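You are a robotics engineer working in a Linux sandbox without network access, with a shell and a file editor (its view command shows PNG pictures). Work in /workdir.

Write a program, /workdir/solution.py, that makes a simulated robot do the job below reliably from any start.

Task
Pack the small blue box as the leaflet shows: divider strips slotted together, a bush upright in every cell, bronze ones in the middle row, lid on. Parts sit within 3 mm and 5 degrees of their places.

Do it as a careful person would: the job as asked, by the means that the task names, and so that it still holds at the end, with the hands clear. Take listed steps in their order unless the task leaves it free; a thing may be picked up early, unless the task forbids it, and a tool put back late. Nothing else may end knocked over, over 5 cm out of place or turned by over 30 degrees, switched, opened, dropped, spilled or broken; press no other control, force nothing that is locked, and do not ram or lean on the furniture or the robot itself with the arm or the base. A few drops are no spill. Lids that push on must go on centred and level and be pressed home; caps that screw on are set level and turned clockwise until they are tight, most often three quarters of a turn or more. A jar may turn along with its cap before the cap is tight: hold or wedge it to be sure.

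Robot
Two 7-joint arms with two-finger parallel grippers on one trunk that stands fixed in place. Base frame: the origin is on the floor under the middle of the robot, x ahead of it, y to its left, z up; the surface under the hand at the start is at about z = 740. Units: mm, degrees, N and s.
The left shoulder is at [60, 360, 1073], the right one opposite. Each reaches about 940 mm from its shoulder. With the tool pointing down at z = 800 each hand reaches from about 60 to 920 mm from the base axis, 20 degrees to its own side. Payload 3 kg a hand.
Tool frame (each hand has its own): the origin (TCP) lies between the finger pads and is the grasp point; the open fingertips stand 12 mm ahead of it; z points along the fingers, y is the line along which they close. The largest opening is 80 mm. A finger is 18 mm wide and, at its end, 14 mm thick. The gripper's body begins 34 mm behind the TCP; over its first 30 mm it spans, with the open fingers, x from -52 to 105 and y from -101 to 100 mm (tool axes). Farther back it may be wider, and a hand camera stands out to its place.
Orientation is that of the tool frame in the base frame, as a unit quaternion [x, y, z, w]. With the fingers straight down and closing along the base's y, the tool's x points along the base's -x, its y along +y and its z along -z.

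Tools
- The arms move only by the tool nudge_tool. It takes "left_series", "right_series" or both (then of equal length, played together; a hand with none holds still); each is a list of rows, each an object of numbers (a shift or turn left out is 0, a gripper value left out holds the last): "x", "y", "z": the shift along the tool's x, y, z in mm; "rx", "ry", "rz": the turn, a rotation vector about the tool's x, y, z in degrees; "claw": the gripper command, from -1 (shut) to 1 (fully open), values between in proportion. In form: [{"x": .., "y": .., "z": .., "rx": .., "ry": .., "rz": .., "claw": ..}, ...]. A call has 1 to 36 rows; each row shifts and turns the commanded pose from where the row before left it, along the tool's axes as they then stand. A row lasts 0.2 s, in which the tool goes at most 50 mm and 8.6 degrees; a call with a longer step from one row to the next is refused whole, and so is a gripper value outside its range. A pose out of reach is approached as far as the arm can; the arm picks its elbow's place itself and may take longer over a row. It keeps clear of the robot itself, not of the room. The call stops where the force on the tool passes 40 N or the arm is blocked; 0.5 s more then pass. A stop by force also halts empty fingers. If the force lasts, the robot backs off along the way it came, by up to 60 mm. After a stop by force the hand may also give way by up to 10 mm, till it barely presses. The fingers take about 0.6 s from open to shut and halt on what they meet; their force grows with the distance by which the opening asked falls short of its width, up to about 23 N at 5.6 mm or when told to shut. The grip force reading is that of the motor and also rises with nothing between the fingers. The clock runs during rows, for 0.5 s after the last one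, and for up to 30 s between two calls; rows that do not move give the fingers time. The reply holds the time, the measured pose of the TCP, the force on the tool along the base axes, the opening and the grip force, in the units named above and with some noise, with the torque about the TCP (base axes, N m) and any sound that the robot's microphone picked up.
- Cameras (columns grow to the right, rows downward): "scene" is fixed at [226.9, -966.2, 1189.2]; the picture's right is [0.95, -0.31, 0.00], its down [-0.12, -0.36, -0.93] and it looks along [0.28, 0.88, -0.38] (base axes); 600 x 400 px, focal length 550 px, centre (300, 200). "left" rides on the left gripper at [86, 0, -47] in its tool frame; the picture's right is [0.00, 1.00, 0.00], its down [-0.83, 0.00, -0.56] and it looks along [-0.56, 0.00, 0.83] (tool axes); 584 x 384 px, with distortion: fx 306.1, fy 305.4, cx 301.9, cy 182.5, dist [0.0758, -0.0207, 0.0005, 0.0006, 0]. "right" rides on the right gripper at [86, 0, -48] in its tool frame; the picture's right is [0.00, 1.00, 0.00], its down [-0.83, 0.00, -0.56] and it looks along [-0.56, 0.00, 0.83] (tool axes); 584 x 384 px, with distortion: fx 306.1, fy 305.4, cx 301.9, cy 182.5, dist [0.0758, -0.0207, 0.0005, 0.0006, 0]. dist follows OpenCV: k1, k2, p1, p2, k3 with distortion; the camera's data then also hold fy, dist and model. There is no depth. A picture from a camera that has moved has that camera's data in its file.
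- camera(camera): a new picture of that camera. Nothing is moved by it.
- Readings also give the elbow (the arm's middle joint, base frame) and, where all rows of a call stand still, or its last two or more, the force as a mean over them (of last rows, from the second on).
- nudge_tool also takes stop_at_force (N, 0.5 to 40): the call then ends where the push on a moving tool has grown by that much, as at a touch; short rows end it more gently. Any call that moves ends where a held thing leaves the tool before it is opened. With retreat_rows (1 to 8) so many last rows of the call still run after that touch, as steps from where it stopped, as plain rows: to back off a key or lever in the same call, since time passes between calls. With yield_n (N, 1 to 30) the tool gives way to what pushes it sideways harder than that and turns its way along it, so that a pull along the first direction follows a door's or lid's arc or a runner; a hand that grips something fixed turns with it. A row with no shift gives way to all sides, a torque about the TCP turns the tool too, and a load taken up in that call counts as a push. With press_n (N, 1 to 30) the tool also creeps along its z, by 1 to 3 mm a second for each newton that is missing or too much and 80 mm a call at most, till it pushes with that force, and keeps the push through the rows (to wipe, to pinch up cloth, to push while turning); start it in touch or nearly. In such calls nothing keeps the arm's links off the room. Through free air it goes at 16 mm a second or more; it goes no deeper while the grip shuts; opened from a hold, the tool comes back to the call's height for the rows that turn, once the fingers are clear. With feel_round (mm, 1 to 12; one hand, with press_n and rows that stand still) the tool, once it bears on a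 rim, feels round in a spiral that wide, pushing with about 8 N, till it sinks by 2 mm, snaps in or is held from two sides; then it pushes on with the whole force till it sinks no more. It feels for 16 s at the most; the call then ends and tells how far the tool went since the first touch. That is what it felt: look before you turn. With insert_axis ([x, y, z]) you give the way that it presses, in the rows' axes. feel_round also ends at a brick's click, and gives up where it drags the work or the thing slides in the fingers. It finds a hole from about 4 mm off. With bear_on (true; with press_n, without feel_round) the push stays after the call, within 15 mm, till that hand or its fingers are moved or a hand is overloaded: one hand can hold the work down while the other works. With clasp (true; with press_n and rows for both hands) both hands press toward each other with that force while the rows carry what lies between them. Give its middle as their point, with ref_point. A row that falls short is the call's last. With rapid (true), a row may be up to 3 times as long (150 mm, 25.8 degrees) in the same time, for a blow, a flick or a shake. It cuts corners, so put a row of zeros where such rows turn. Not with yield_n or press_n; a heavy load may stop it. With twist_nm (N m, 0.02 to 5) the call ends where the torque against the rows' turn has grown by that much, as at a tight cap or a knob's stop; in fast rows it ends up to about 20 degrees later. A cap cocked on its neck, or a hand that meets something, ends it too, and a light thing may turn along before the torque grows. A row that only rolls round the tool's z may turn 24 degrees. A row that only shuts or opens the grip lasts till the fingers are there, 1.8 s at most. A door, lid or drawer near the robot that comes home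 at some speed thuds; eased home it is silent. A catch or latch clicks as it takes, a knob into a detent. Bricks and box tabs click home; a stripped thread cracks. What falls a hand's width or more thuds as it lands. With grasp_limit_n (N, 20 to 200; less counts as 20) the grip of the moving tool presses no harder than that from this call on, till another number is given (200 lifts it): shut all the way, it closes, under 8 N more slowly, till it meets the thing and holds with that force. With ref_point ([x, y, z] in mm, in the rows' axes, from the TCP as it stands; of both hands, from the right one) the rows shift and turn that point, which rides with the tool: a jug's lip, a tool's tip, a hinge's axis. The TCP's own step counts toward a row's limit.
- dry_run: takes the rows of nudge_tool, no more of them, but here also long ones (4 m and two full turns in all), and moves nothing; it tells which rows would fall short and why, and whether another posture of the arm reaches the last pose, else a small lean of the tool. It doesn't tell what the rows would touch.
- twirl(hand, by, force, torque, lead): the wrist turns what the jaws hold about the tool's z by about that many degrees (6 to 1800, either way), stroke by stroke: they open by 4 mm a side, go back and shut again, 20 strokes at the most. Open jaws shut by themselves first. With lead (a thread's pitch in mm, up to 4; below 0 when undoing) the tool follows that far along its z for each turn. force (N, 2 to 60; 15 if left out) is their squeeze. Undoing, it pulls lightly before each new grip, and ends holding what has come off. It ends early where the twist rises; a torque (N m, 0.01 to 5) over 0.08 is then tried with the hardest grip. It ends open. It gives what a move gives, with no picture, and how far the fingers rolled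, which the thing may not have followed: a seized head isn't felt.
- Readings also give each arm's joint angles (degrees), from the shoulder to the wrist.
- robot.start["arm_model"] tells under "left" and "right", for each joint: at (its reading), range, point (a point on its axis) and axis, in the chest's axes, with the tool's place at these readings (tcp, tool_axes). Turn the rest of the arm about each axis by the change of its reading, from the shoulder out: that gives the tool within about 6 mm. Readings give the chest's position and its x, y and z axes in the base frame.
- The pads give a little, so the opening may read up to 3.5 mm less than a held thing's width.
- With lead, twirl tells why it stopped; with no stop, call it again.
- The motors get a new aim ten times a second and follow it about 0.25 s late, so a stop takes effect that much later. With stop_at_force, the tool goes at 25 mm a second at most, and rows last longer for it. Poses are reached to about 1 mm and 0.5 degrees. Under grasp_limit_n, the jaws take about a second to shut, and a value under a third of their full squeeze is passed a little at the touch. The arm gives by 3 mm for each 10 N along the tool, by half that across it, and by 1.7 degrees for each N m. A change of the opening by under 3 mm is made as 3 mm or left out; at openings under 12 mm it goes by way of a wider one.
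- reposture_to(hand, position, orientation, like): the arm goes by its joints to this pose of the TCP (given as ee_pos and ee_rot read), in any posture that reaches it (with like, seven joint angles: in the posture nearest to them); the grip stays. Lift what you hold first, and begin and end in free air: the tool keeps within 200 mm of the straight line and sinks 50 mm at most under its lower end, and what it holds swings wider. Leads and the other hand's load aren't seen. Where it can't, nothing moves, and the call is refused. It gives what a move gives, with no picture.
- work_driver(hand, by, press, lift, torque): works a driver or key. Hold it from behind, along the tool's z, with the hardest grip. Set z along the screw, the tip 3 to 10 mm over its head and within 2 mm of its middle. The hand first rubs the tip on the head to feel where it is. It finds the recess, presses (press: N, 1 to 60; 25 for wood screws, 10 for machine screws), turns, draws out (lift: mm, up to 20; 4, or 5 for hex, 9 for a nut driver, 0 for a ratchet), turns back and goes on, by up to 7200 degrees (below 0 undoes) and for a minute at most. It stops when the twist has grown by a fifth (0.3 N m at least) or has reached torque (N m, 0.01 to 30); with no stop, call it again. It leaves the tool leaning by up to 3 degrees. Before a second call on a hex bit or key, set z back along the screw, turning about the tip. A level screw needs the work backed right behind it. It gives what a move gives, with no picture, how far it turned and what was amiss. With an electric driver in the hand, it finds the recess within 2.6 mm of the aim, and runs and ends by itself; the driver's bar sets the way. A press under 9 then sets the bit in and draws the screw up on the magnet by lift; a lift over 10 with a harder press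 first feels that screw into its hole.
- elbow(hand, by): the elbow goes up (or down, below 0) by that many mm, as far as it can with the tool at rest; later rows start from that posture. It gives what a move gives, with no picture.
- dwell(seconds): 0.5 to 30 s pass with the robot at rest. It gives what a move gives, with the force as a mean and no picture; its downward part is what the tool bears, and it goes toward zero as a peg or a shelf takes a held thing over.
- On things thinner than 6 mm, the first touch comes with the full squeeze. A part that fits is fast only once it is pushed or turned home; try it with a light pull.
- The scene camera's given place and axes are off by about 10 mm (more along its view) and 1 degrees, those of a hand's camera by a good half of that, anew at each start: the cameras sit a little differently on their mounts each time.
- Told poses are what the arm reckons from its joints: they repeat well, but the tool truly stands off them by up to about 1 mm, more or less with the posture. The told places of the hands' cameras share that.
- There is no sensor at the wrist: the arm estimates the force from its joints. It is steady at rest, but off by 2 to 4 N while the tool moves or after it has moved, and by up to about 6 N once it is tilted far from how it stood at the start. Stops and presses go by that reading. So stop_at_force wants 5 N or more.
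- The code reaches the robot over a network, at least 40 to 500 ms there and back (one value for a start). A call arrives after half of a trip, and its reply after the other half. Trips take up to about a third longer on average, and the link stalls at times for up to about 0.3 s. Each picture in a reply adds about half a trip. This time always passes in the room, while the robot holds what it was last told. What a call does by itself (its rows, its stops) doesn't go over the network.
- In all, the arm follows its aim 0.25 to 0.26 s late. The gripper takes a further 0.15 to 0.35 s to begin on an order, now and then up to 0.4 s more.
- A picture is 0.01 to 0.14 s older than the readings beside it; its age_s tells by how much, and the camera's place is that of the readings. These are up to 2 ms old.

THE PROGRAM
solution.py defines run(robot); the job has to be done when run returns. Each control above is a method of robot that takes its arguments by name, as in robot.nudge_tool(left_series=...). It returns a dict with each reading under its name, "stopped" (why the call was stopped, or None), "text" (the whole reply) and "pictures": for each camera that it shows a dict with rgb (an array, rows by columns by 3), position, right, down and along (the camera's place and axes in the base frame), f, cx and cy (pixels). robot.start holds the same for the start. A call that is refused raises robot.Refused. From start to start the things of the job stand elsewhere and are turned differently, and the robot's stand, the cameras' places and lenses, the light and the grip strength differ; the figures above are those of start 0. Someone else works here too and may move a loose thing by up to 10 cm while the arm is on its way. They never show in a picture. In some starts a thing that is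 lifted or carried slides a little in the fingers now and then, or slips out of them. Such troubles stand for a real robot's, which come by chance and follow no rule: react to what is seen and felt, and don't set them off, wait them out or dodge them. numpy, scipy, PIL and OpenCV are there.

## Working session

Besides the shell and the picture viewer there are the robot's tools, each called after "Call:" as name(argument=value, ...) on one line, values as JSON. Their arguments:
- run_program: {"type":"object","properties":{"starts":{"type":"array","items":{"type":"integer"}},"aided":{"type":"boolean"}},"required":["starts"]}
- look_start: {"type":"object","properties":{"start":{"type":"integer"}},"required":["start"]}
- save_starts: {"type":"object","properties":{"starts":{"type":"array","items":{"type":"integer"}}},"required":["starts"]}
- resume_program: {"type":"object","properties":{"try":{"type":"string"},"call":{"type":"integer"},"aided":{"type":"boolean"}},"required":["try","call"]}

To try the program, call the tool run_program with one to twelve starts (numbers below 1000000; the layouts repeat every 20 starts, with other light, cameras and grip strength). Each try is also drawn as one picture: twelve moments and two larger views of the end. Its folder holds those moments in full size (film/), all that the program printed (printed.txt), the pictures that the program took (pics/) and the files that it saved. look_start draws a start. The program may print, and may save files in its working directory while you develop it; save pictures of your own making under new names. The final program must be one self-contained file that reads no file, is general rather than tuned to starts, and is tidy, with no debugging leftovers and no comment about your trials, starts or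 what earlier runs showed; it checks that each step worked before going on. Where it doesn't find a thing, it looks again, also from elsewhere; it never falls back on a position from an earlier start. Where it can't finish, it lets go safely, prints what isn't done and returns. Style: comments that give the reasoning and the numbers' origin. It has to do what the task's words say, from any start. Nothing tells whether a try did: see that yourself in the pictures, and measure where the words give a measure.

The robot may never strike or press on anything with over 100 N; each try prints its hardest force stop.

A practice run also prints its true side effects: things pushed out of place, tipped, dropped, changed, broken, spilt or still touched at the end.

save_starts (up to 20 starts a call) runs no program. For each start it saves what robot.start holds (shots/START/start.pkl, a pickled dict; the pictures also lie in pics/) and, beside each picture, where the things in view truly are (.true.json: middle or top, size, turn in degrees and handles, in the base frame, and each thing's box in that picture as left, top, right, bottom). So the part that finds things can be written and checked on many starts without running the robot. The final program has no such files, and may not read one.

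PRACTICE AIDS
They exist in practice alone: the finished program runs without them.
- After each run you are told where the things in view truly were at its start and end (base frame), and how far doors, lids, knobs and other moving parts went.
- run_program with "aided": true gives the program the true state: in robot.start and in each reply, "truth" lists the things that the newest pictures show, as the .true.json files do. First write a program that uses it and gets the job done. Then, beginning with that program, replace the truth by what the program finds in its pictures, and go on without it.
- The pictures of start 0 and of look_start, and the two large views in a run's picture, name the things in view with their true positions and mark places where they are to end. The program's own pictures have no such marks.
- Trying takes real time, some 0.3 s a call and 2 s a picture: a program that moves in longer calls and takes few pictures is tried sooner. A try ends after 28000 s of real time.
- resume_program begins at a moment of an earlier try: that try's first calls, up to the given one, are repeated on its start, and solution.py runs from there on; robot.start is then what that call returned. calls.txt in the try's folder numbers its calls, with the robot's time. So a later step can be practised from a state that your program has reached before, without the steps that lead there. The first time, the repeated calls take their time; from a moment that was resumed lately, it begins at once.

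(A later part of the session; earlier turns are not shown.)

```bash
cd /workdir && ls -la . dev runs && cat dev/p1.py
```

```text
.:
total 32
drwxr-xr-x  7 agent agent 4096 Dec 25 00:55 .
drwxr-xr-x 22 root  root  4096 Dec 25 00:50 ..
drwxr-xr-x  2 agent agent 4096 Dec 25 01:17 dev
drwxr-xr-x  2 agent agent 4096 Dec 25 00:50 pics
drwxr-xr-x 10 agent agent 4096 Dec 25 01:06 runs
drwxr-xr-x 22 agent agent 4096 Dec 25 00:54 shots
-rw-r--r--  1 agent agent 4073 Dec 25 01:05 solution.py
drwxr-xr-x  3 agent agent 4096 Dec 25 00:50 start0

dev:
total 88
drwxr-xr-x 2 agent agent  4096 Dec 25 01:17 .
drwxr-xr-x 7 agent agent  4096 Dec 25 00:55 ..
-rw-r--r-- 1 agent agent  2025 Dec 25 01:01 exlib.py
-rw-r--r-- 1 agent agent  1482 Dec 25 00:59 m1.py
-rw-r--r-- 1 agent agent   366 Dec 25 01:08 m2.py
-rw-r--r-- 1 agent agent   548 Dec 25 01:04 mont.py
-rw-r--r-- 1 agent agent  1834 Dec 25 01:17 off.py
-rw-r--r-- 1 agent agent 15699 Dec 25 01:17 p1.py
-rw-r--r-- 1 agent agent 13033 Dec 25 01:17 p2.py
-rw-r--r-- 1 agent agent   759 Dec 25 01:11 t1.py
-rw-r--r-- 1 agent agent   455 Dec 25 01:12 t2.py
-rw-r--r-- 1 agent agent   688 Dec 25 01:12 t3.py
-rw-r--r-- 1 agent agent  1024 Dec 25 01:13 t4.py
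-rw-r--r-- 1 agent agent  1232 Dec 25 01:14 t5.py
-rw-r--r-- 1 agent agent   961 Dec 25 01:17 t6.py
-rw-r--r-- 1 agent agent  3800 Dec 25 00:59 v0.py

runs:
total 40
drwxr-xr-x 10 agent agent 4096 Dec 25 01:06 .
drwxr-xr-x  7 agent agent 4096 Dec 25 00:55 ..
drwxr-xr-x  4 agent agent 4096 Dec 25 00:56 002_start0
drwxr-xr-x  4 agent agent 4096 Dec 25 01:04 003_start0
drwxr-xr-x  4 agent agent 4096 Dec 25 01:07 004_start0
drwxr-xr-x  4 agent agent 4096 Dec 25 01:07 004_start1
drwxr-xr-x  4 agent agent 4096 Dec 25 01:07 004_start10
drwxr-xr-x  4 agent agent 4096 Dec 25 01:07 004_start3
drwxr-xr-x  4 agent agent 4096 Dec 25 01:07 004_start5
drwxr-xr-x  4 agent agent 4096 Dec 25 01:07 004_start8
"""Pack the small blue box: two long strips, three short strips, four bronze bushes in the
middle row, eight steel bushes, lid (the leaflet's order).

The left hand sets the strips and the lid, the right hand the bushes. Everything is found with
the hand cameras, which are first calibrated on the box. Units: mm, degrees, N; base frame.
"""
import cv2
import numpy as np
from scipy.ndimage import gaussian_filter, map_coordinates, maximum_filter
from scipy.spatial.transform import Rotation

# Sizes of the parts, measured in calibrated pictures.
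TABLE = 740.0                             # bench top, from the task; refined per arm
BOX = np.array([178.5, 134.5, 46.6])      # outside; the box's own x runs along its long side
WALL = 2.8
FLOOR = 3.5                               # the box's floor above the bench
PITCH = 44.0                              # from cell to cell and from strip to strip
STRIP_LENGTH = {"long": 171.6, "short": 127.6}
STRIP_HEIGHT, STRIP_THICK = 32.0, 3.0
SLOT_MOUTH = 3.8                          # half the width of a slot at its chamfered mouth
RACK_TOP = 38.0                           # top edge of a strip that stands in the rack
RACK_PITCH = 30.0
BUSH_OUT, BUSH_IN, BUSH_HEIGHT = 18.0, 14.0, 40.0
LID = np.array([185.0, 141.0])
SKIRT = 8.5                               # how far the lid comes down over the box's walls
HANDLE = np.array([54.8, 13.3, 16.3])     # as its outline shows it, edges rounded off
HANDLE_TOP = 29.2                         # above the lower edge of the skirt
BENCH_COLOUR = np.array([190.0, 158.0, 115.0])   # pictures are balanced to give the bench this

UP = np.array([0.0, 0.0, 1.0])


class GiveUp(Exception):
    """The job can't be finished."""


# ---------------------------------------------------------------------------- geometry

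def turn(axis, degrees):
    return Rotation.from_euler(axis, degrees, degrees=True).as_matrix()


def rotvec(degrees):
    return Rotation.from_rotvec(degrees, degrees=True).as_matrix()


def as_rotvec(matrix):
    return Rotation.from_matrix(matrix).as_rotvec(degrees=True)


def heading(degrees):
    return np.array([np.cos(np.radians(degrees)), np.sin(np.radians(degrees)), 0.0])


def bearing(vector):
    return np.degrees(np.arctan2(vector[1], vector[0]))


def wrap(angle, period=360.0):
    return (angle + period / 2) % period - period / 2


def at(point, z):
    return np.array([point[0], point[1], z], float)


def apart(a, b):
    return float(np.hypot(a[0] - b[0], a[1] - b[1]))


class Pose:
    """A frame: origin p and axes R (columns)."""

    def __init__(self, p, R):
        self.p, self.R = np.array(p, float), np.array(R, float)

    @staticmethod
    def flat(x, y, z, yaw):
        return Pose([x, y, z], turn("z", yaw))

    @property
    def yaw(self):
        return bearing(self.R[:, 0])

    def __call__(self, points):
        return np.asarray(points, float) @ self.R.T + self.p

    def __mul__(self, other):
        return Pose(self(other.p), self.R @ other.R)

    def inverse(self):
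        return Pose(-self.p @ self.R, self.R.T)

    def local(self, points):
        return (np.asarray(points, float) - self.p) @ self.R

    def raised(self, by):
        return Pose(self.p + by * UP, self.R)

    def nudged(self, six):
        """Shifted and turned in its own axes by x, y, z, rx, ry, rz."""
        return self * Pose(six[:3], rotvec(six[3:6]))


def tool_pose(point, yaw, pitch=0.0):
    """Fingers down. The camera looks toward the yaw; the pitch tips its view downward."""
    return Pose(point, turn("z", yaw) @ turn("y", pitch + 180.0))


def tool_yaw(pose):
    return bearing(pose.R[:, 1]) - 90.0


# ---------------------------------------------------------------------------- pictures

class View:
    """One picture of a hand camera, corrected by that arm's latest calibration."""

    def __init__(self, picture, arm):
        self.arm = arm
        self.raw = picture["rgb"]
        axes = np.array([picture["right"], picture["down"], picture["along"]]).T
        self.told = Pose(picture["position"], Rotation.from_matrix(axes).as_matrix())
        self.f = np.array([picture["f"], picture.get("fy", picture["f"])])
        # The centre is told from the picture's corner; array indices count pixel middles.
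        self.centre = np.array([picture["cx"], picture["cy"]]) - 0.5
        self.dist = np.array(picture.get("dist", np.zeros(5)), float)
        self.opening = arm.opening

    @property
    def rgb(self):
        return self.raw * self.arm.balance.astype(np.float32)

    @property
    def camera(self):
        return self.told * self.arm.camera_error

    @property
    def tool(self):
        return self.told * self.arm.mount.inverse()

    def project(self, points):
        q = self.camera.local(points)
        depth = np.maximum(q[..., 2], 1.0)
        x, y = q[..., 0] / depth, q[..., 1] / depth
        k1, k2, p1, p2, k3 = self.dist
        r2 = np.minimum(x * x + y * y, 2.0)   # the polynomial folds back outside the picture
        gain = 1 + r2 * (k1 + r2 * (k2 + r2 * k3))
        u = x * gain + 2 * p1 * x * y + p2 * (r2 + 2 * x * x)
        v = y * gain + p1 * (r2 + 2 * y * y) + 2 * p2 * x * y
        return np.stack([u, v], -1) * self.f + self.centre

    def outline(self, points, margin=0):
        """Mask of the pixels that a convex body covers."""
        mask = np.zeros(self.raw.shape[:2], np.uint8)
        pixels = np.clip(self.project(points), -3000, 3000).astype(np.float32)
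        cv2.fillConvexPoly(mask, np.round(cv2.convexHull(pixels)).astype(np.int32), 1)
        return cv2.dilate(mask, np.ones((2 * margin + 1,) * 2, np.uint8)) > 0

    def clear(self, bodies=()):
        """Mask of the pixels hidden neither by the fingers nor by the given bodies."""
        hidden = np.zeros(self.raw.shape[:2], bool)
        for side in (-1, 1):
            for section in (((13, 14), (-9, 16)), ((-8, 16), (-34, 34))):    # (z, thickness)
                corners = [[x, side * (self.opening / 2 + y), z] for z, thick in section
                           for x in (-10, 10) for y in (-1, thick)]
                hidden |= self.outline(self.tool(corners), 3)
        for body in bodies:
            hidden |= self.outline(body, 4)
        return ~hidden

    def sample(self, image, pixels, outside=np.nan):
        where = [pixels[..., 1], pixels[..., 0]]
        if image.ndim == 2:
            return map_coordinates(image, where, output=np.float32, order=1, cval=outside)
        return np.stack([self.sample(image[..., c], pixels, outside) for c in range(3)], -1)

    def sees(self, points, clear=None):
        clear = self.clear() if clear is None else clear
        return self.sample(clear.astype(np.float32), self.project(points), 0.0) > 0.99

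    def rectified(self, points):
        """The picture laid on a grid of points, and where on the grid it shows something."""
        pixels = self.project(points).astype(np.float32)
        image = cv2.remap(self.rgb, pixels, None, cv2.INTER_LINEAR,
                          borderMode=cv2.BORDER_REPLICATE)
        return image, cv2.remap(self.clear().astype(np.float32), pixels, None,
                                cv2.INTER_LINEAR) > 0.99


class Grid:
    """A level raster; rows run along the base's x and columns along its y."""

    def __init__(self, low, high, step):
        self.low, self.step = np.array(low[:2], float), step
        xs, ys = (np.arange(low[i], high[i], step) for i in (0, 1))
        self.xy = np.stack(np.meshgrid(xs, ys, indexing="ij"), -1)
        self.shape = self.xy.shape[:2]

    def points(self, z):
        return np.dstack([self.xy, np.full(self.shape, z)])

    def share(self, views, z, test):
        """For each cell, the share of the views in which test(colour) holds, and their count."""
        hits, count = np.zeros(self.shape), np.zeros(self.shape)
        for view in views:
            image, seen = view.rectified(self.points(z))
            hits += test(image) & seen
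            count += seen
        return hits / np.maximum(count, 1), count

    def blobs(self, mask):
        """Area, middle, long side, short side and yaw of each blob, the largest first."""
        count, labels, stats, _ = cv2.connectedComponentsWithStats(mask.astype(np.uint8))
        found = []
        for k in range(1, count):
            area = stats[k, cv2.CC_STAT_AREA] * self.step ** 2
            if area > 100:
                middle, (a, b), yaw = cv2.minAreaRect(self.xy[labels == k].astype(np.float32))
                found.append((area, np.array(middle), max(a, b) + self.step,
                              min(a, b) + self.step, yaw if a > b else yaw + 90))
        return sorted(found, key=lambda blob: -blob[0])


# All of the bench that the hands can work on.
BENCH = Grid((230, -680), (1030, 560), 2.0)


def warmth(rgb):
    """Red against blue, whatever the brightness: -1 is pure blue, 0 grey, 1 pure orange."""
    return (rgb[..., 0] - rgb[..., 2]) / (rgb[..., 0] + rgb[..., 2] + 8.0)


def is_blue(rgb):
    return warmth(rgb) < -0.35


# ---------------------------------------------------------------------------- edge fitting

class Edges:
    """Points on a model's edges, each with the edge's direction and a way out of the face."""

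    def __init__(self, points, along, outward):
        self.points = np.array(points, float).reshape(-1, 3)
        self.along = np.broadcast_to(np.array(along, float), self.points.shape)
        self.outward = np.broadcast_to(np.array(outward, float), self.points.shape)

    @staticmethod
    def line(a, b, outward, step):
        a, b = np.array(a, float), np.array(b, float)
        length = np.linalg.norm(b - a)
        return Edges(np.linspace(a, b, max(3, int(length / step))), (b - a) / length, outward)

    @staticmethod
    def circle(radius, z, sign, count=72):
        rays = np.array([heading(a) for a in np.arange(count) * 360.0 / count])
        return Edges(rays * radius + z * UP, np.cross(UP, rays), sign * rays)

    @staticmethod
    def join(parts):
        return Edges(*(np.vstack([getattr(part, name) for part in parts])
                       for name in ("points", "along", "outward")))


def block_outline(size, eye, base=0.0, trim=3.0, step=2.5):
    """The edges of a block that make its outline as seen from eye (in the block's frame).

    A glossy face seen at under 15 degrees mirrors the bench, so it doesn't count as seen.
    """
    half = size / 2
    middle = (base + half[2]) * UP
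    eye, parts = eye - middle, []
    grazing = half + 0.26 * abs(eye[2]) * np.array([1, 1, 0])
    for axis in range(3):
        i, j = (k for k in range(3) if k != axis)
        for si in (-1, 1):
            for sj in (-1, 1):
                if (si * eye[i] > grazing[i]) != (sj * eye[j] > grazing[j]):
                    out = si * np.eye(3)[i] + sj * np.eye(3)[j]
                    run = np.eye(3)[axis] * (half[axis] - trim)
                    parts.append(Edges.line(middle + out * half - run, middle + out * half + run,
                                            out, step))
    return Edges.join(parts)


def blue_border(steps, inside, outside):
    """How strongly a colour step leads from a blue thing to something that isn't blue."""
    within, beyond = inside[..., 2] - inside[..., 0], outside[..., 2] - outside[..., 0]
    return (steps[..., 0] - steps[..., 2]) * (within > 5) * (beyond < 0.6 * within)


def darker_outside(steps, inside, outside):
    return -steps.mean(-1)


def any_border(steps, inside, outside):
    return np.sqrt((steps ** 2).mean(-1))


def search_edges(view, clear, pose, edges, contrast, reach):
    """Look across each model edge, reach pixels to either side, for the real one.

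    Returns the visible model points, the pixels found, the edges' normals in the picture and
    the strength of each find.
    """
    pixels = view.project(pose(edges.points))
    tangent = view.project(pose(edges.points + 0.2 * edges.along)) - pixels
    normal = tangent[:, ::-1] * [1, -1] / (np.linalg.norm(tangent, axis=1)[:, None] + 1e-9)
    out = view.project(pose(edges.points + 0.2 * edges.outward)) - pixels
    normal *= np.where((out * normal).sum(1) < 0, -1, 1)[:, None]
    offsets = np.arange(-reach - 4, reach + 4.1, 0.5)
    track = pixels[:, None] + offsets[:, None] * normal[:, None]
    free = view.sample(clear.astype(np.float32), track, 0.0) > 0.99
    visible = free[:, np.abs(offsets) <= 4].all(1)
    colours = view.sample(view.rgb, track[visible], 0.0)
    free = free[visible, :-8] & free[visible, 8:]
    offsets = offsets[4:-4]
    # A step is taken over 2 pixels, the colours on its two sides 2 pixels away from it.
    response = free * np.maximum(contrast(colours[:, 6:-2] - colours[:, 2:-6],
                                          colours[:, :-8], colours[:, 8:]), 0)
    nearness = np.exp(-0.5 * (offsets / reach) ** 2) * (np.abs(offsets) <= reach)
    peaks = response >= maximum_filter(response, (1, 5))
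    window = (response * peaks * nearness).argmax(1).clip(3, len(offsets) - 4)[:, None]
    window = window + np.arange(-3, 4)
    around = np.take_along_axis(response, window, 1)
    strength = around[:, 3]
    weight = np.maximum(around - 0.5 * strength[:, None], 0) + 1e-9
    shift = (weight * offsets[window]).sum(1) / weight.sum(1)
    found = pixels[visible] + shift[:, None] * normal[visible]
    return edges.points[visible], found, normal[visible], strength


class Fit:
    """Moves a model until its edges lie on those in the pictures.

    place(x, view) gives the model's pose for the parameters x, and edges(eye) its edges as
    seen from a point in its own frame. spread says how far each parameter may plausibly be
    from its first value. Afterwards share is the part of the visible edge points that lie
    within snug pixels of the model, and doubt is each parameter's standard error.
    """

    def __init__(self, views, place, edges, contrast, first, spread, reaches,
                 hidden=(), least=6.0, snug=1.0):
        first, spread = np.array(first, float), np.array(spread, float)
        clear = [view.clear(hidden) for view in views]
        self.x, self.share, self.count, self.doubt = first, 0.0, 0, spread
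        for reach in reaches:
            finds, visible = [], 0
            for view, mask in zip(views, clear):
                pose = place(self.x, view)
                points, pixels, normal, strength = search_edges(
                    view, mask, pose, edges(pose.local(view.camera.p)), contrast, reach)
                good = strength > least
                visible += len(good)
                finds.append((view, points[good], pixels[good], normal[good]))

            def misfit(x):
                return np.concatenate([((view.project(place(x, view)(points)) - pixels)
                                        * normal).sum(1) for view, points, pixels, normal in finds])

            # Cauchy weights, renewed a few times, let stray finds fade out.
            scale = max(0.4, reach / 6)
            for _ in range(4):
                error = misfit(self.x)
                slope = np.array([misfit(self.x + 0.01 * e) - error
                                  for e in np.eye(len(first))]).T / 0.01
                weight = 1 / (1 + (error / scale) ** 2)
                normal_matrix = (slope.T * weight) @ slope + np.diag(spread ** -2)
                pull = slope.T @ (weight * error) + (self.x - first) / spread ** 2
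                self.x = self.x - np.linalg.solve(normal_matrix, pull)
            self.count = int((np.abs(misfit(self.x)) < snug).sum())
            self.share = self.count / max(visible, 1)
            self.doubt = np.sqrt(np.diag(np.linalg.inv(normal_matrix)))
```

```bash
cd /workdir && cat dev/p2.py
```

```text
# ---------------------------------------------------------------------------- the box

def box_edges(eye):
    return block_outline(BOX, eye)


def spot_box(views):
    """Rough middle and yaw of the box: the one large blue patch, or None."""
    blue, _ = BENCH.share(views, TABLE + 30, is_blue)
    for _, middle, length, width, yaw in BENCH.blobs(blue > 0.6):
        if 150 < length < 235 and 110 < width < 190:
            return Pose.flat(*middle, TABLE, yaw)
    return None


def fit_box(views, guess, reaches=(12, 5, 2.5), hidden=()):
    """The box's pose from its outline, or None where the pictures don't fix it."""
    z = views[0].arm.table
    fit = Fit(views, lambda x, view: Pose.flat(x[0], x[1], z, x[2]), box_edges, blue_border,
              [*guess.p[:2], guess.yaw], [20, 20, 20], reaches, hidden, least=12)
    if fit.share < 0.45 or fit.count < 40 or fit.doubt.max() > 0.4:
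        return None
    return Pose.flat(fit.x[0], fit.x[1], z, fit.x[2])


def calibrate(arm, views, guess):
    """Find how the camera truly sits on its hand, and the bench's height for this arm.

    The box stands still while the hand turns and tips, so only the right correction makes all
    its outlines agree. Returns the box's pose, or None where they don't agree.
    """
    def place(x, view):
        arm.camera_error = Pose(x[4:7], rotvec(x[7:10]))
        return Pose.flat(*x[:4])

    before = arm.camera_error
    # The mount is off by some 6 mm and 0.6 degrees (the task). Hundreds of edge points share
    # each picture's pose error, so the spreads are narrowed to keep their say.
    fit = Fit(views, place, box_edges, blue_border, [*guess.p[:2], TABLE, guess.yaw] + [0] * 6,
              [20, 20, 0.2, 20, 3, 3, 3, 0.5, 0.5, 0.5], (30, 20, 12, 6, 3, 2.5), least=12)
    if fit.share < 0.6:
        arm.camera_error = before
        return None
    arm.table = fit.x[2]
    return place(fit.x, None)


# ---------------------------------------------------------------------------- bushes

RIM_EDGES = Edges.join([Edges.circle(BUSH_IN, 0, -1), Edges.circle(BUSH_OUT, 0, 1)])


def ring_score(view, grid, z):
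    """How much a bush's rim at height z stands out, for a middle at each cell of the grid.

    All the way round, a rim is lighter than the bore and unlike what lies outside it.
    """
    image, seen = view.rectified(grid.points(z))
    image, seen = np.log(image + 10), seen.astype(np.float32)
    total, count = np.zeros(grid.shape, np.float32), np.zeros(grid.shape, np.float32)
    rays = [heading(a) / grid.step for a in range(0, 360, 15)]
    for ray in rays:
        def moved(source, radius):
            shift = np.array([[1, 0, -radius * ray[1]], [0, 1, -radius * ray[0]]])
            return cv2.warpAffine(source, shift, grid.shape[::-1])
        bore, rim, beyond = (moved(image, r) for r in (BUSH_IN - 2, BUSH_IN + 2, BUSH_OUT + 2.5))
        lighter = np.clip((rim - bore).max(-1) / 0.3, -1, 1)
        unlike = np.clip(np.ptp(rim - beyond, axis=-1) / 0.2 + (rim - beyond).max(-1) / 0.4, 0, 1)
        valid = moved(seen, BUSH_OUT + 2.5) > 0.99
        total += valid * lighter * (0.4 + 0.6 * unlike)
        count += valid
    return total / np.maximum(count, 0.85 * len(rays))


class Bush:
    """An upright bush: its middle, how surely it was seen (up to 2) and its rim's warmth."""

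    def __init__(self, middle, quality, tint):
        self.middle, self.quality, self.tint = middle, quality, tint

    @property
    def kind(self):
        # Steel rims measure under 0.12, bronze ones over 0.3 unless they glint.
        return "bronze" if self.tint > 0.19 else "steel"


def spot_bushes(view, low, high, z):
    """The upright bushes that one picture shows between two corners, their rims at height z."""
    grid = Grid(low, high, 1.5)
    score = ring_score(view, grid, z)
    smooth = gaussian_filter(score, 1.0)
    peaks = (score > 0.55) & (smooth >= maximum_filter(smooth, 15))
    bushes = []
    for guess, ring in zip(grid.xy[peaks], score[peaks]):
        size = 200 / np.linalg.norm(view.camera.p - at(guess, z))    # pixels grow when near
        fit = Fit([view], lambda x, _: Pose.flat(x[0], x[1], z, 0), lambda eye: RIM_EDGES,
                  any_border, guess, [10, 10], (max(4, 4 * size), max(2.5, 2 * size), 2),
                  snug=max(1.0, size))
        # Printed rings and a bush's foot fit with at most half of their points.
        if fit.share > 0.57:
            rim = Edges.circle((BUSH_IN + BUSH_OUT) / 2, 0, 1).points + at(fit.x, z)
            tints = warmth(view.sample(view.rgb, view.project(rim[view.sees(rim)])))
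            bushes.append(Bush(fit.x, ring + fit.share, float(np.percentile(tints, 65))))
    return bushes


def merge_bushes(sightings):
    """One bush for each group of sightings, the surest first."""
    bushes = []
    for seen in sorted(sightings, key=lambda bush: -bush.quality):
        twin = next((b for b in bushes if apart(b.middle, seen.middle) < 2 * BUSH_IN), None)
        if twin is None:
            bushes.append(seen)
        elif apart(twin.middle, seen.middle) < 6:
            twin.tint = max(twin.tint, seen.tint)
    return bushes


# ---------------------------------------------------------------------------- bench and leaflet

def balance(arm, views):
    """Take out this camera's cast and brightness: most of the bench's middle is bare."""
    middle = Grid((540, -500), (700, 400), 6.0).points(TABLE)
    arm.balance = np.ones(3)
    colours = np.vstack([image[seen] for image, seen in (v.rectified(middle) for v in views)])
    arm.balance = BENCH_COLOUR / np.median(colours[warmth(colours) > 0.1], axis=0)


def brightness(rgb):
    return rgb.sum(-1) / BENCH_COLOUR.sum()


def is_bench(rgb):
    return (np.abs(warmth(rgb) - warmth(BENCH_COLOUR)) < 0.075) & (brightness(rgb) > 0.5)


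def is_paper(rgb):
    return (np.abs(warmth(rgb) - 0.03) < 0.12) & (brightness(rgb) > 0.6)


class Bench:
    """The bench's near and side edges, and the leaflet that leans at its back."""

    LEAFLET_RUN = 0.55      # the leaflet recedes by this much for each mm of height

    def __init__(self, views):
        bare, count = BENCH.share(views, TABLE, is_bench)
        xs, ys = BENCH.xy[:, 0, 0], BENCH.xy[0, :, 1]
        rows = bare[:, (ys > -550) & (ys < 400)].mean(1) > 0.4
        self.near = xs[np.convolve(rows, np.ones(10), "same").argmax()]
        columns = bare[(xs > self.near + 20) & (xs < self.near + 350)].mean(0) > 0.6
        self.right, self.left = ys[columns].min(), ys[columns].max()
        paper, _ = BENCH.share(views, TABLE, is_paper)
        x, y = BENCH.xy[..., 0], BENCH.xy[..., 1]
        paper = (paper > 0.7) & (x > self.near + 250) & (y > self.right + 30) & (y < self.left - 30)
        _, labels, stats, _ = cv2.connectedComponentsWithStats(paper.astype(np.uint8))
        if len(stats) < 2:
            raise GiveUp("the leaflet wasn't found")
        sheet = labels == 1 + stats[1:, cv2.CC_STAT_WIDTH].argmax()
        fronts = xs[sheet.argmax(0)][sheet.any(0)]
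        self.back = np.percentile(fronts, 15)
        foot = y[sheet & (x < self.back + 45)]
        self.leaflet = foot.min(), foot.max()

    def leaflet_gap(self, points):
        """How far the nearest of the points stays from the leaflet."""
        x, y, z = np.asarray(points).reshape(-1, 3).T
        before = self.back + (z - TABLE) * self.LEAFLET_RUN - x
        return np.max([before, self.leaflet[0] - y, y - self.leaflet[1]], axis=0).min()

    def margin(self, point):
        """How far a point lies inside the free part of the bench."""
        return min(point[0] - self.near, self.back - point[0],
                   point[1] - self.right, self.left - point[1])


# ---------------------------------------------------------------------------- strips

def strip_edges(kind, sides=True, ends=True):
    """The edges of a strip's top face. Its frame lies in the middle of that face, x along it."""
    half, thick = STRIP_LENGTH[kind] / 2, STRIP_THICK / 2
    slots = (-PITCH, 0, PITCH) if kind == "long" else ()
    cuts = [-half, *(slot + side * SLOT_MOUTH for slot in slots for side in (-1, 1)), half]
    parts = []
    for a, b in zip(cuts[::2], cuts[1::2]):
        if sides:
            parts += [Edges.line([a + 1.5, side * thick, 0], [b - 1.5, side * thick, 0],
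                                 [0, side, 0], 1.0) for side in (-1, 1)]
        if ends:
            parts += [Edges.line([x, -1, 0], [x, 1, 0], [side, 0, 0], 0.25)
                      for x, side in ((a, -1), (b, 1))]
    return Edges.join(parts)


def spot_rack(views, bench):
    """The rack's middle and yaw (x along its grooves), or None.

    It is the one large dark brown patch; its yaw is that at which the strips' light top edges
    fall on lines RACK_PITCH apart.
    """
    dark, _ = BENCH.share(views, TABLE + 15,
                          lambda rgb: (brightness(rgb) < 0.68) & (warmth(rgb) > 0.03))
    dark = (dark > 0.5) & (BENCH.xy[..., 0] > bench.near) & (BENCH.xy[..., 0] < bench.back + 50)
    dark = cv2.morphologyEx(dark.astype(np.uint8), cv2.MORPH_CLOSE, np.ones((5, 5)))
    dark = cv2.morphologyEx(dark, cv2.MORPH_OPEN, cv2.getStructuringElement(2, (31, 31)))
    middle = next((blob[1] for blob in BENCH.blobs(dark) if blob[0] > 7000), None)
    if middle is None:
        return None
    grid = Grid(middle - 120, middle + 120, 1.0)
    ridges, count = np.zeros(grid.shape), np.zeros(grid.shape)
    for view in views:
        image, seen = view.rectified(grid.points(view.arm.table + RACK_TOP))
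        ridges += seen * cv2.morphologyEx(np.log(brightness(image) + 0.05), cv2.MORPH_TOPHAT,
                                          cv2.getStructuringElement(2, (9, 9)))
        count += seen
    ridges = gaussian_filter(ridges / np.maximum(count, 1), 1.0)
    across, along = np.arange(-75, 76), np.arange(-45, 46, 3)
    comb = (np.arange(121) % RACK_PITCH == 0).astype(float)
    best = (0, None)
    for yaw in np.arange(-180, 0, 1.0):
        cells = 120 + across[:, None, None] * heading(yaw + 90) + along[:, None] * heading(yaw)
        profile = map_coordinates(ridges, [cells[..., 0], cells[..., 1]], order=1).mean(1)
        score = np.correlate(profile, comb, "valid")
        if score.max() > best[0]:
            point = at(middle, TABLE) + (score.argmax() - 15) * heading(yaw + 90)
            best = (score.max(), Pose.flat(*point, yaw))
    return best[1]


def strips_in_rack(views, rack):
    """Kind and pose of each strip that stands in the rack: long ones are grey, short ones tan."""
    strips = []
    for groove in range(-2, 3):
        pose = rack.nudged([0, groove * RACK_PITCH, RACK_TOP, 0, 0, 0])
        tops, lifts = [], []
        for view in views:
            lines = pose([[[x, y, 0] for x in range(-38, 39, 4)] for y in (-2, -1, 0, 1, 2, -9, 9)])
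            if view.sees(lines).all():
                colours = np.median(view.sample(view.rgb, view.project(lines)), axis=1)
                top = colours[brightness(colours[:5]).argmax()]
                tops.append(warmth(top))
                lifts.append(brightness(top) / brightness(colours[5:]).mean())
        if tops and np.median(lifts) > 1.3:
            strips.append(("long" if np.median(tops) < 0.2 else "short", pose))
    return strips


def fit_strip(view, kind, guess):
    """The pose of a standing strip from its light top face, or None."""
    z = guess.p[2]
    place = lambda x, _: Pose.flat(x[0], x[1], z, x[2])
    sides = Fit([view], place, lambda eye: strip_edges(kind, ends=False), darker_outside,
                [*guess.p[:2], guess.yaw], [5, 5, 5], (20, 8, 3), least=10)
    if sides.share < 0.45:
        return None
    pose = place(sides.x, view)
    ends = Fit([view], lambda x, _: pose.nudged([x[0], 0, 0, 0, 0, 0]),
               lambda eye: strip_edges(kind, sides=False), darker_outside, [0], [5], (16, 6, 3))
    return pose.nudged([ends.x[0] if ends.count >= 5 else 0, 0, 0, 0, 0, 0])


# ---------------------------------------------------------------------------- the lid

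def handle_edges(eye):
    """The lid is clear, so it is told by its blue handle. Its frame lies level with its foot."""
    return block_outline(HANDLE, eye, HANDLE_TOP - HANDLE[2], step=1.0)


def fit_lid(views, guess, reaches=(10, 5, 2.5)):
    z = guess.p[2]
    fit = Fit(views, lambda x, _: Pose.flat(x[0], x[1], z, x[2]), handle_edges, blue_border,
              [*guess.p[:2], guess.yaw], [10, 10, 10], reaches, least=12, snug=1.5)
    if fit.share < 0.6 or fit.count < 40 or fit.doubt.max() > 1:
        return None
    return Pose.flat(fit.x[0], fit.x[1], z, fit.x[2])


def spot_lid(views, bench):
    blue, _ = BENCH.share(views, TABLE + HANDLE_TOP - 5, is_blue)
    for _, middle, length, width, yaw in BENCH.blobs(blue > 0.55):
        if 42 < length < 80 and width < 35 and bench.leaflet_gap(at(middle, TABLE)) > 20:
            lid = fit_lid(views, Pose.flat(*middle, views[0].arm.table, yaw))
            if lid is not None:
                return lid
    return None
```

```bash
cd /workdir && cat dev/off.py && echo ------- && cat dev/t6.py && echo ------- && cat dev/exlib.py && echo ---- && cat dev/mont.py && echo ---- && cat solution.py
```

```text
import sys,pickle,json,time
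sys.path.insert(0,'dev')
exec(open('dev/p1.py').read())
import os
if os.path.exists('dev/p2.py'): exec(open('dev/p2.py').read())
np.set_printoptions(precision=2,suppress=True,linewidth=170)
class FA:
    def __init__(s,name,start):
        s.name=name; s.opening=80.; s.camera_error=Pose(np.zeros(3),np.eye(3)); s.table=740.; s.balance=np.ones(3)
        v=View(start['pictures'][name],s)
        s.mount=Pose(start[name+'_ee_pos'],Rotation.from_quat(start[name+'_ee_rot']).as_matrix()).inverse()*v.told
def load(run,s):
    st=pickle.load(open(f'shots/{s}/start.pkl','rb')); A={h:FA(h,st) for h in('left','right')}
    V={}
    for n,h,r in pickle.load(open(f'runs/{run}_start{s}/log.pkl','rb')):
        A[h].opening={'rack':14,'lid0':30,'lid1':30}.get(n,80); V[n]=View(r['pictures'][h],A[h])
    return A,V,json.load(open(f'shots/{s}/pics/000_scene.true.json'))['things']
def overlay(v,pose,edges,contrast,reach=2.5,hidden=(),s=2,im=None,least=6):
    if im is None: im=cv2.resize(v.rgb.astype(np.uint8)[:,:,::-1],None,fx=s,fy=s,interpolation=cv2.INTER_CUBIC)
    P,u,n,st=search_edges(v,v.clear(hidden),pose,edges(pose.local(v.camera.p)),contrast,reach)
    q=v.project(pose(P)); e=((u-q)*n).sum(1)
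    for a,ee,nn,k in zip(q,e,n,st):
        a=(a+.5)*s-.5
        if k<=least: cv2.circle(im,tuple(np.round(a).astype(int)),1,(0,0,255),-1)
        else: cv2.line(im,tuple(np.round(a).astype(int)),tuple(np.round(a+nn*ee*10).astype(int)),(0,255,0) if abs(ee)<1 else (0,255,255),1)
    return im

def prep(run,s):
    A,V,T=load(run,s); S=[v for k,v in V.items() if k[0]=='s']
    for a in A.values(): balance(a,[v for v in S if v.arm is a])
    g=spot_box(S)
    for h in 'LR':
        a=A[{'L':'left','R':'right'}[h]]; calibrate(a,[v for k,v in V.items() if k[:2] in('c'+h,'s'+h)],g)
    return A,V,T,S
-------
exec(open('dev/off.py').read())
for s in (0,1,3,5,8,10):
    A,V,T,S=prep('004',s); t=time.time()
    B=Bench(S); print(s,vars(B),A['left'].balance)
    r=spot_rack(S,B); st=strips_in_rack(S,r); l=spot_lid(S,B); print('   rack',r.p,round(r.yaw),T[5]['centre'],T[5]['yaw'],'lid',l.p,round(l.yaw,1),round(time.time()-t,1))
    o=[]
    for k,p in st:
        p=Pose(at(p.p,A['left'].table+38),p.R); q=fit_strip(V['rack'],k,p); tt=min(T,key=lambda t:apart(t['centre'],p.p))
        o.append(k+str(q.local(tt['centre'])[:2].round(1))+'%.1f'%q.yaw if q else k+' None')
    print('   ',*o)
    if s==0:
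        best=[]
        for run in np.arange(.3,.9,.04):
            G=Grid((0,-170),(150,100),1); P=np.dstack([B.back+5+G.xy[...,0]*run,G.xy[...,1],740+G.xy[...,0]])
            (a,m),(b,n)=V['sL2'].rectified(P),V['cL1'].rectified(P); (c,o)=V['sR2'].rectified(P)
            best.append((round(run,2),round(float(np.abs(a-c)[m&o].mean()),1)))
        print(best)
-------
import numpy as np, pickle, time, os
from scipy.spatial.transform import Rotation as Rot
DOWN=Rot.from_quat([0,1,0,0])
np.set_printoptions(precision=2,suppress=True,linewidth=150)
def Y(yaw,pitch=0,roll=0): return Rot.from_euler('z',yaw,degrees=True)*Rot.from_euler('y',pitch,degrees=True)*Rot.from_euler('x',roll,degrees=True)*DOWN
def Rz(a): return Rot.from_euler('z',a,degrees=True).as_matrix()
class X:
    def __init__(s,robot): s.robot=robot; s.r=robot.start; s.log=[]
    def pose(s,h): return np.array(s.r[h+'_ee_pos']),Rot.from_quat(s.r[h+'_ee_rot'])
    def go(s,h,p,R,w=None,v=40,still=2,**kw):
        p0,R0=s.pose(h); p=np.array(p,float)
        rv=(R0.inv()*R).as_rotvec()
        n=int(max(1,np.ceil(np.linalg.norm(p-p0)/v),np.ceil(np.degrees(np.linalg.norm(rv))/8)))
        rows=[];Rc=R0
        for i in range(n):
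            d=Rc.inv().apply((p-p0)/n); r=np.degrees(rv/n)
            row=dict(x=d[0],y=d[1],z=d[2],rx=r[0],ry=r[1],rz=r[2])
            if w is not None: row['claw']=w/40-1
            rows.append({k:float(v) for k,v in row.items()}); Rc=Rc*Rot.from_rotvec(rv/n)
        rows+= [{}]*still
        r=s.robot.nudge_tool(**{h+'_series':rows},**kw); s.r=r
        p1,R1=s.pose(h)
        print(h,'go',p,'err',p1-p,np.degrees((R.inv()*R1).as_rotvec()),r['stopped'],r['time_s'],'F',r[h+'_ft_force'],'w',r[h+'_gripper_width'],r[h+'_finger_force'])
        s.extra(r)
        return r
    def extra(s,r):
        for l in r['text'].split('\n'):
            if not l.startswith(('left_','right_','chest','time_s')) and 'joints allow' not in l: print('     >>',l)
    def rows(s,h,rows,**kw):
        r=s.robot.nudge_tool(**{h+'_series':rows},**kw); s.r=r
        print(h,rows[0],r[h+'_ee_pos'],r[h+'_ee_rot'],r['stopped'],r['time_s'],'F',r[h+'_ft_force'],'w',r[h+'_gripper_width'],r[h+'_finger_force']); s.extra(r)
    def grip(s,h,w,**kw): s.rows(h,[{'claw':w/40-1}],**kw)
    def shot(s,h,name):
        r=s.robot.camera(camera=h); s.log.append((name,h,r)); pickle.dump(s.log,open('log.pkl','wb'))
----
import pickle,cv2,numpy as np,sys
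def mont(ims,cols=3,s=1,out='/tmp/a.png'):
    ims=[cv2.resize(a,(int(584*s),int(384*s)),interpolation=cv2.INTER_CUBIC) for a in ims]
    while len(ims)%cols: ims.append(ims[0]*0)
    cv2.imwrite(out,np.vstack([np.hstack(ims[i:i+cols]) for i in range(0,len(ims),cols)]))
if __name__=='__main__':
    L=pickle.load(open(sys.argv[1]+'/log.pkl','rb'))
    D={n:r['pictures'][h]['rgb'][:,:,::-1].copy() for n,h,r in L}
    for k in D: cv2.putText(D[k],k,(5,15),0,.5,(0,255,255))
    mont([D[k] for k in sys.argv[2:]])
----
import numpy as np, pickle, time, os
from scipy.spatial.transform import Rotation as Rot
DOWN=Rot.from_quat([0,1,0,0])
np.set_printoptions(precision=2,suppress=True,linewidth=150)
def Y(yaw,pitch=0,roll=0): return Rot.from_euler('z',yaw,degrees=True)*Rot.from_euler('y',pitch,degrees=True)*Rot.from_euler('x',roll,degrees=True)*DOWN
def Rz(a): return Rot.from_euler('z',a,degrees=True).as_matrix()
class X:
    def __init__(s,robot): s.robot=robot; s.r=robot.start; s.log=[]
    def pose(s,h): return np.array(s.r[h+'_ee_pos']),Rot.from_quat(s.r[h+'_ee_rot'])
    def go(s,h,p,R,w=None,v=40,still=2,**kw):
        p0,R0=s.pose(h); p=np.array(p,float)
        rv=(R0.inv()*R).as_rotvec()
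        n=int(max(1,np.ceil(np.linalg.norm(p-p0)/v),np.ceil(np.degrees(np.linalg.norm(rv))/8)))
        rows=[];Rc=R0
        for i in range(n):
            d=Rc.inv().apply((p-p0)/n); r=np.degrees(rv/n)
            row=dict(x=d[0],y=d[1],z=d[2],rx=r[0],ry=r[1],rz=r[2])
            if w is not None: row['claw']=w/40-1
            rows.append({k:float(v) for k,v in row.items()}); Rc=Rc*Rot.from_rotvec(rv/n)
        rows+= [{}]*still
        r=s.robot.nudge_tool(**{h+'_series':rows},**kw); s.r=r
        p1,R1=s.pose(h)
        print(h,'go',p,'err',p1-p,np.degrees((R.inv()*R1).as_rotvec()),r['stopped'],r['time_s'],'F',r[h+'_ft_force'],'w',r[h+'_gripper_width'],r[h+'_finger_force'])
        s.extra(r)
        return r
    def extra(s,r):
        for l in r['text'].split('\n'):
            if not l.startswith(('left_','right_','chest','time_s')) and 'joints allow' not in l: print('     >>',l)
    def rows(s,h,rows,**kw):
        r=s.robot.nudge_tool(**{h+'_series':rows},**kw); s.r=r
        print(h,rows[0],r[h+'_ee_pos'],r[h+'_ee_rot'],r['stopped'],r['time_s'],'F',r[h+'_ft_force'],'w',r[h+'_gripper_width'],r[h+'_finger_force']); s.extra(r)
    def grip(s,h,w,**kw): s.rows(h,[{'claw':w/40-1}],**kw)
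    def shot(s,h,name):
        r=s.robot.camera(camera=h); s.log.append((name,h,r)); pickle.dump(s.log,open('log.pkl','wb'))
SH={'left':np.array([60,360,1073.]),'right':np.array([60,-360,1073.])}
def reach(h,p,R):
    z=R.as_matrix()[:,2]; f=np.array(p)-207*z; d=SH[h]-f; a=d@z; r=np.linalg.norm(d-a*z)
    return np.hypot(r-88,a)
def run(robot):
    x=X(robot); go=x.go; shot=x.shot; L='left'; Rr='right'
    T=robot.start['truth']; T=T['things'] if isinstance(T,dict) else T
    b=[t for t in T if 'box' in t['name']][0]; c=np.array(b['centre']); c[2]=770
    go(L,[430,330,1030],Y(0,25)); shot(L,'sL0')
    go(L,[700,330,1030],Y(0,15)); shot(L,'sL1')
    go(Rr,[430,-400,1030],Y(0,25)); shot(Rr,'sR0')
    go(Rr,[700,-400,1030],Y(0,15)); shot(Rr,'sR1')
    go(L,[700,90,1030],Y(0,15)); shot(L,'sL2')
    go(L,[430,90,1030],Y(0,25)); shot(L,'sL3')
    go(L,[430,400,1030],Y(0))
    go(Rr,[700,-130,1030],Y(0,15)); shot(Rr,'sR2')
    go(Rr,[430,-130,1030],Y(0,25)); shot(Rr,'sR3')
    for h,sg in((Rr,1),(L,-1)):
        for i,(yaw,pitch,d) in enumerate([(-50,0,190),(0,-12,210),(45,20,220),(120,0,190)]):
            R=Y(sg*yaw,pitch); M=R.as_matrix()
            p=c-M@(np.array([86,0,-47])+d*np.array([-.48,0,.877]))
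            print(h,reach(h,p,R))
            if reach(h,p,R)<712:
                go(h,p,R); shot(h,'c%s%d'%(h[0].upper(),i))
        if h==Rr: go(h,[430,-400,1030],Y(0))
    s=[t for t in T if 'strip' in t['name']]; c=np.mean([t['centre'] for t in s],0); yaw=s[0]['yaw']
    c[2]=880; go(L,c,Y(yaw),w=14); shot(L,'rack')
    v=[r for n,h,r in x.log if n=='sL1'][0]['pictures'][L]; im=v['rgb'].astype(float)
    import cv2
    n,lab,st,cen=cv2.connectedComponentsWithStats(((im[...,2]-im[...,0])>50).astype(np.uint8))
    for k in range(1,n):
        d=v['along']+v['right']*(cen[k,0]-v['cx'])/v['f']+v['down']*(cen[k,1]-v['cy'])/v['f']; q=v['position']+d*(760-v['position'][2])/d[2]
        if 300<st[k,4]<2000 and q[1]>130:
            print('lid',q,st[k])
            for i,(yaw,z) in enumerate([(0,900),(-90,840)]):
                p=[q[0],q[1],z]
                if reach(L,p,Y(yaw))<712: go(L,p,Y(yaw),w=30); shot(L,'lid%d'%i)
            break
```

View /workdir/start0/pics/000_scene.png

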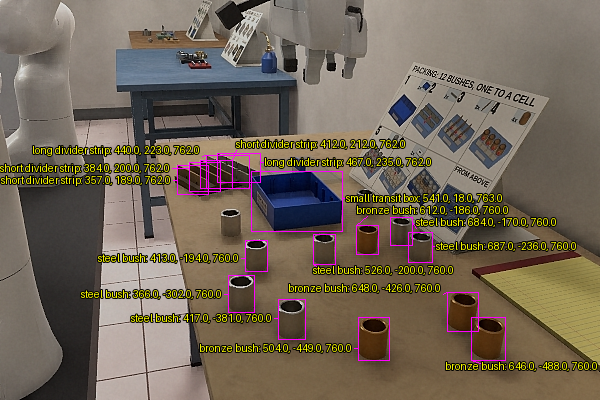

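```bash
cd /workdir && python dev/mont.py runs/004_start0 sL0 sL1 sL2 sL3 sR2 sR1 && cat shots/0/pics/000_scene.true.json | head -c 1500
```

```text
{"time_s": 0.0, "things": [{"name": "small transit box", "centre": [541.0, 18.0, 763.0], "size": [179.0, 135.0, 47.0], "yaw": -89.0, "tilt": 0, "foot_top_z": [740.0, 787.0], "box": [251, 171, 342, 231]}, {"name": "long divider strip", "centre": [440.0, 223.0, 762.0], "size": [172.0, 3.0, 32.0], "yaw": -67.0, "tilt": 0, "foot_top_z": [746.0, 778.0], "box": [206, 155, 249, 188]}, {"name": "long divider strip", "centre": [467.0, 235.0, 762.0], "size": [172.0, 3.0, 32.0], "yaw": -67.0, "tilt": 0, "foot_top_z": [746.0, 778.0], "box": [217, 153, 260, 182]}, {"name": "short divider strip", "centre": [357.0, 189.0, 762.0], "size": [128.0, 3.0, 32.0], "yaw": -67.0, "tilt": 0, "foot_top_z": [746.0, 778.0], "box": [177, 165, 208, 194]}, {"name": "short divider strip", "centre": [384.0, 200.0, 762.0], "size": [128.0, 3.0, 32.0], "yaw": -67.0, "tilt": 0, "foot_top_z": [746.0, 778.0], "box": [189, 162, 220, 191]}, {"name": "short divider strip", "centre": [412.0, 212.0, 762.0], "size": [128.0, 3.0, 32.0], "yaw": -67.0, "tilt": 0, "foot_top_z": [746.0, 778.0], "box": [200, 160, 232, 188]}, {"name": "steel bush", "centre": [526.0, -200.0, 760.0], "size": [36.0, 36.0, 40.0], "yaw": -59.0, "tilt": 0, "foot_top_z": [740.0, 780.0], "box": [313, 234, 335, 264]}, {"name": "steel bush", "centre": [417.0, -381.0, 760.0], "size": [36.0, 36.0, 40.0], "yaw": 4.0, "tilt": 0, "foot_top_z": [740.0, 780.0], "box": [278, 299, 305, 339]}, {"name": "steel bush", "centre": [413.0, -194.0, 760.0], "size": [36.0
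```

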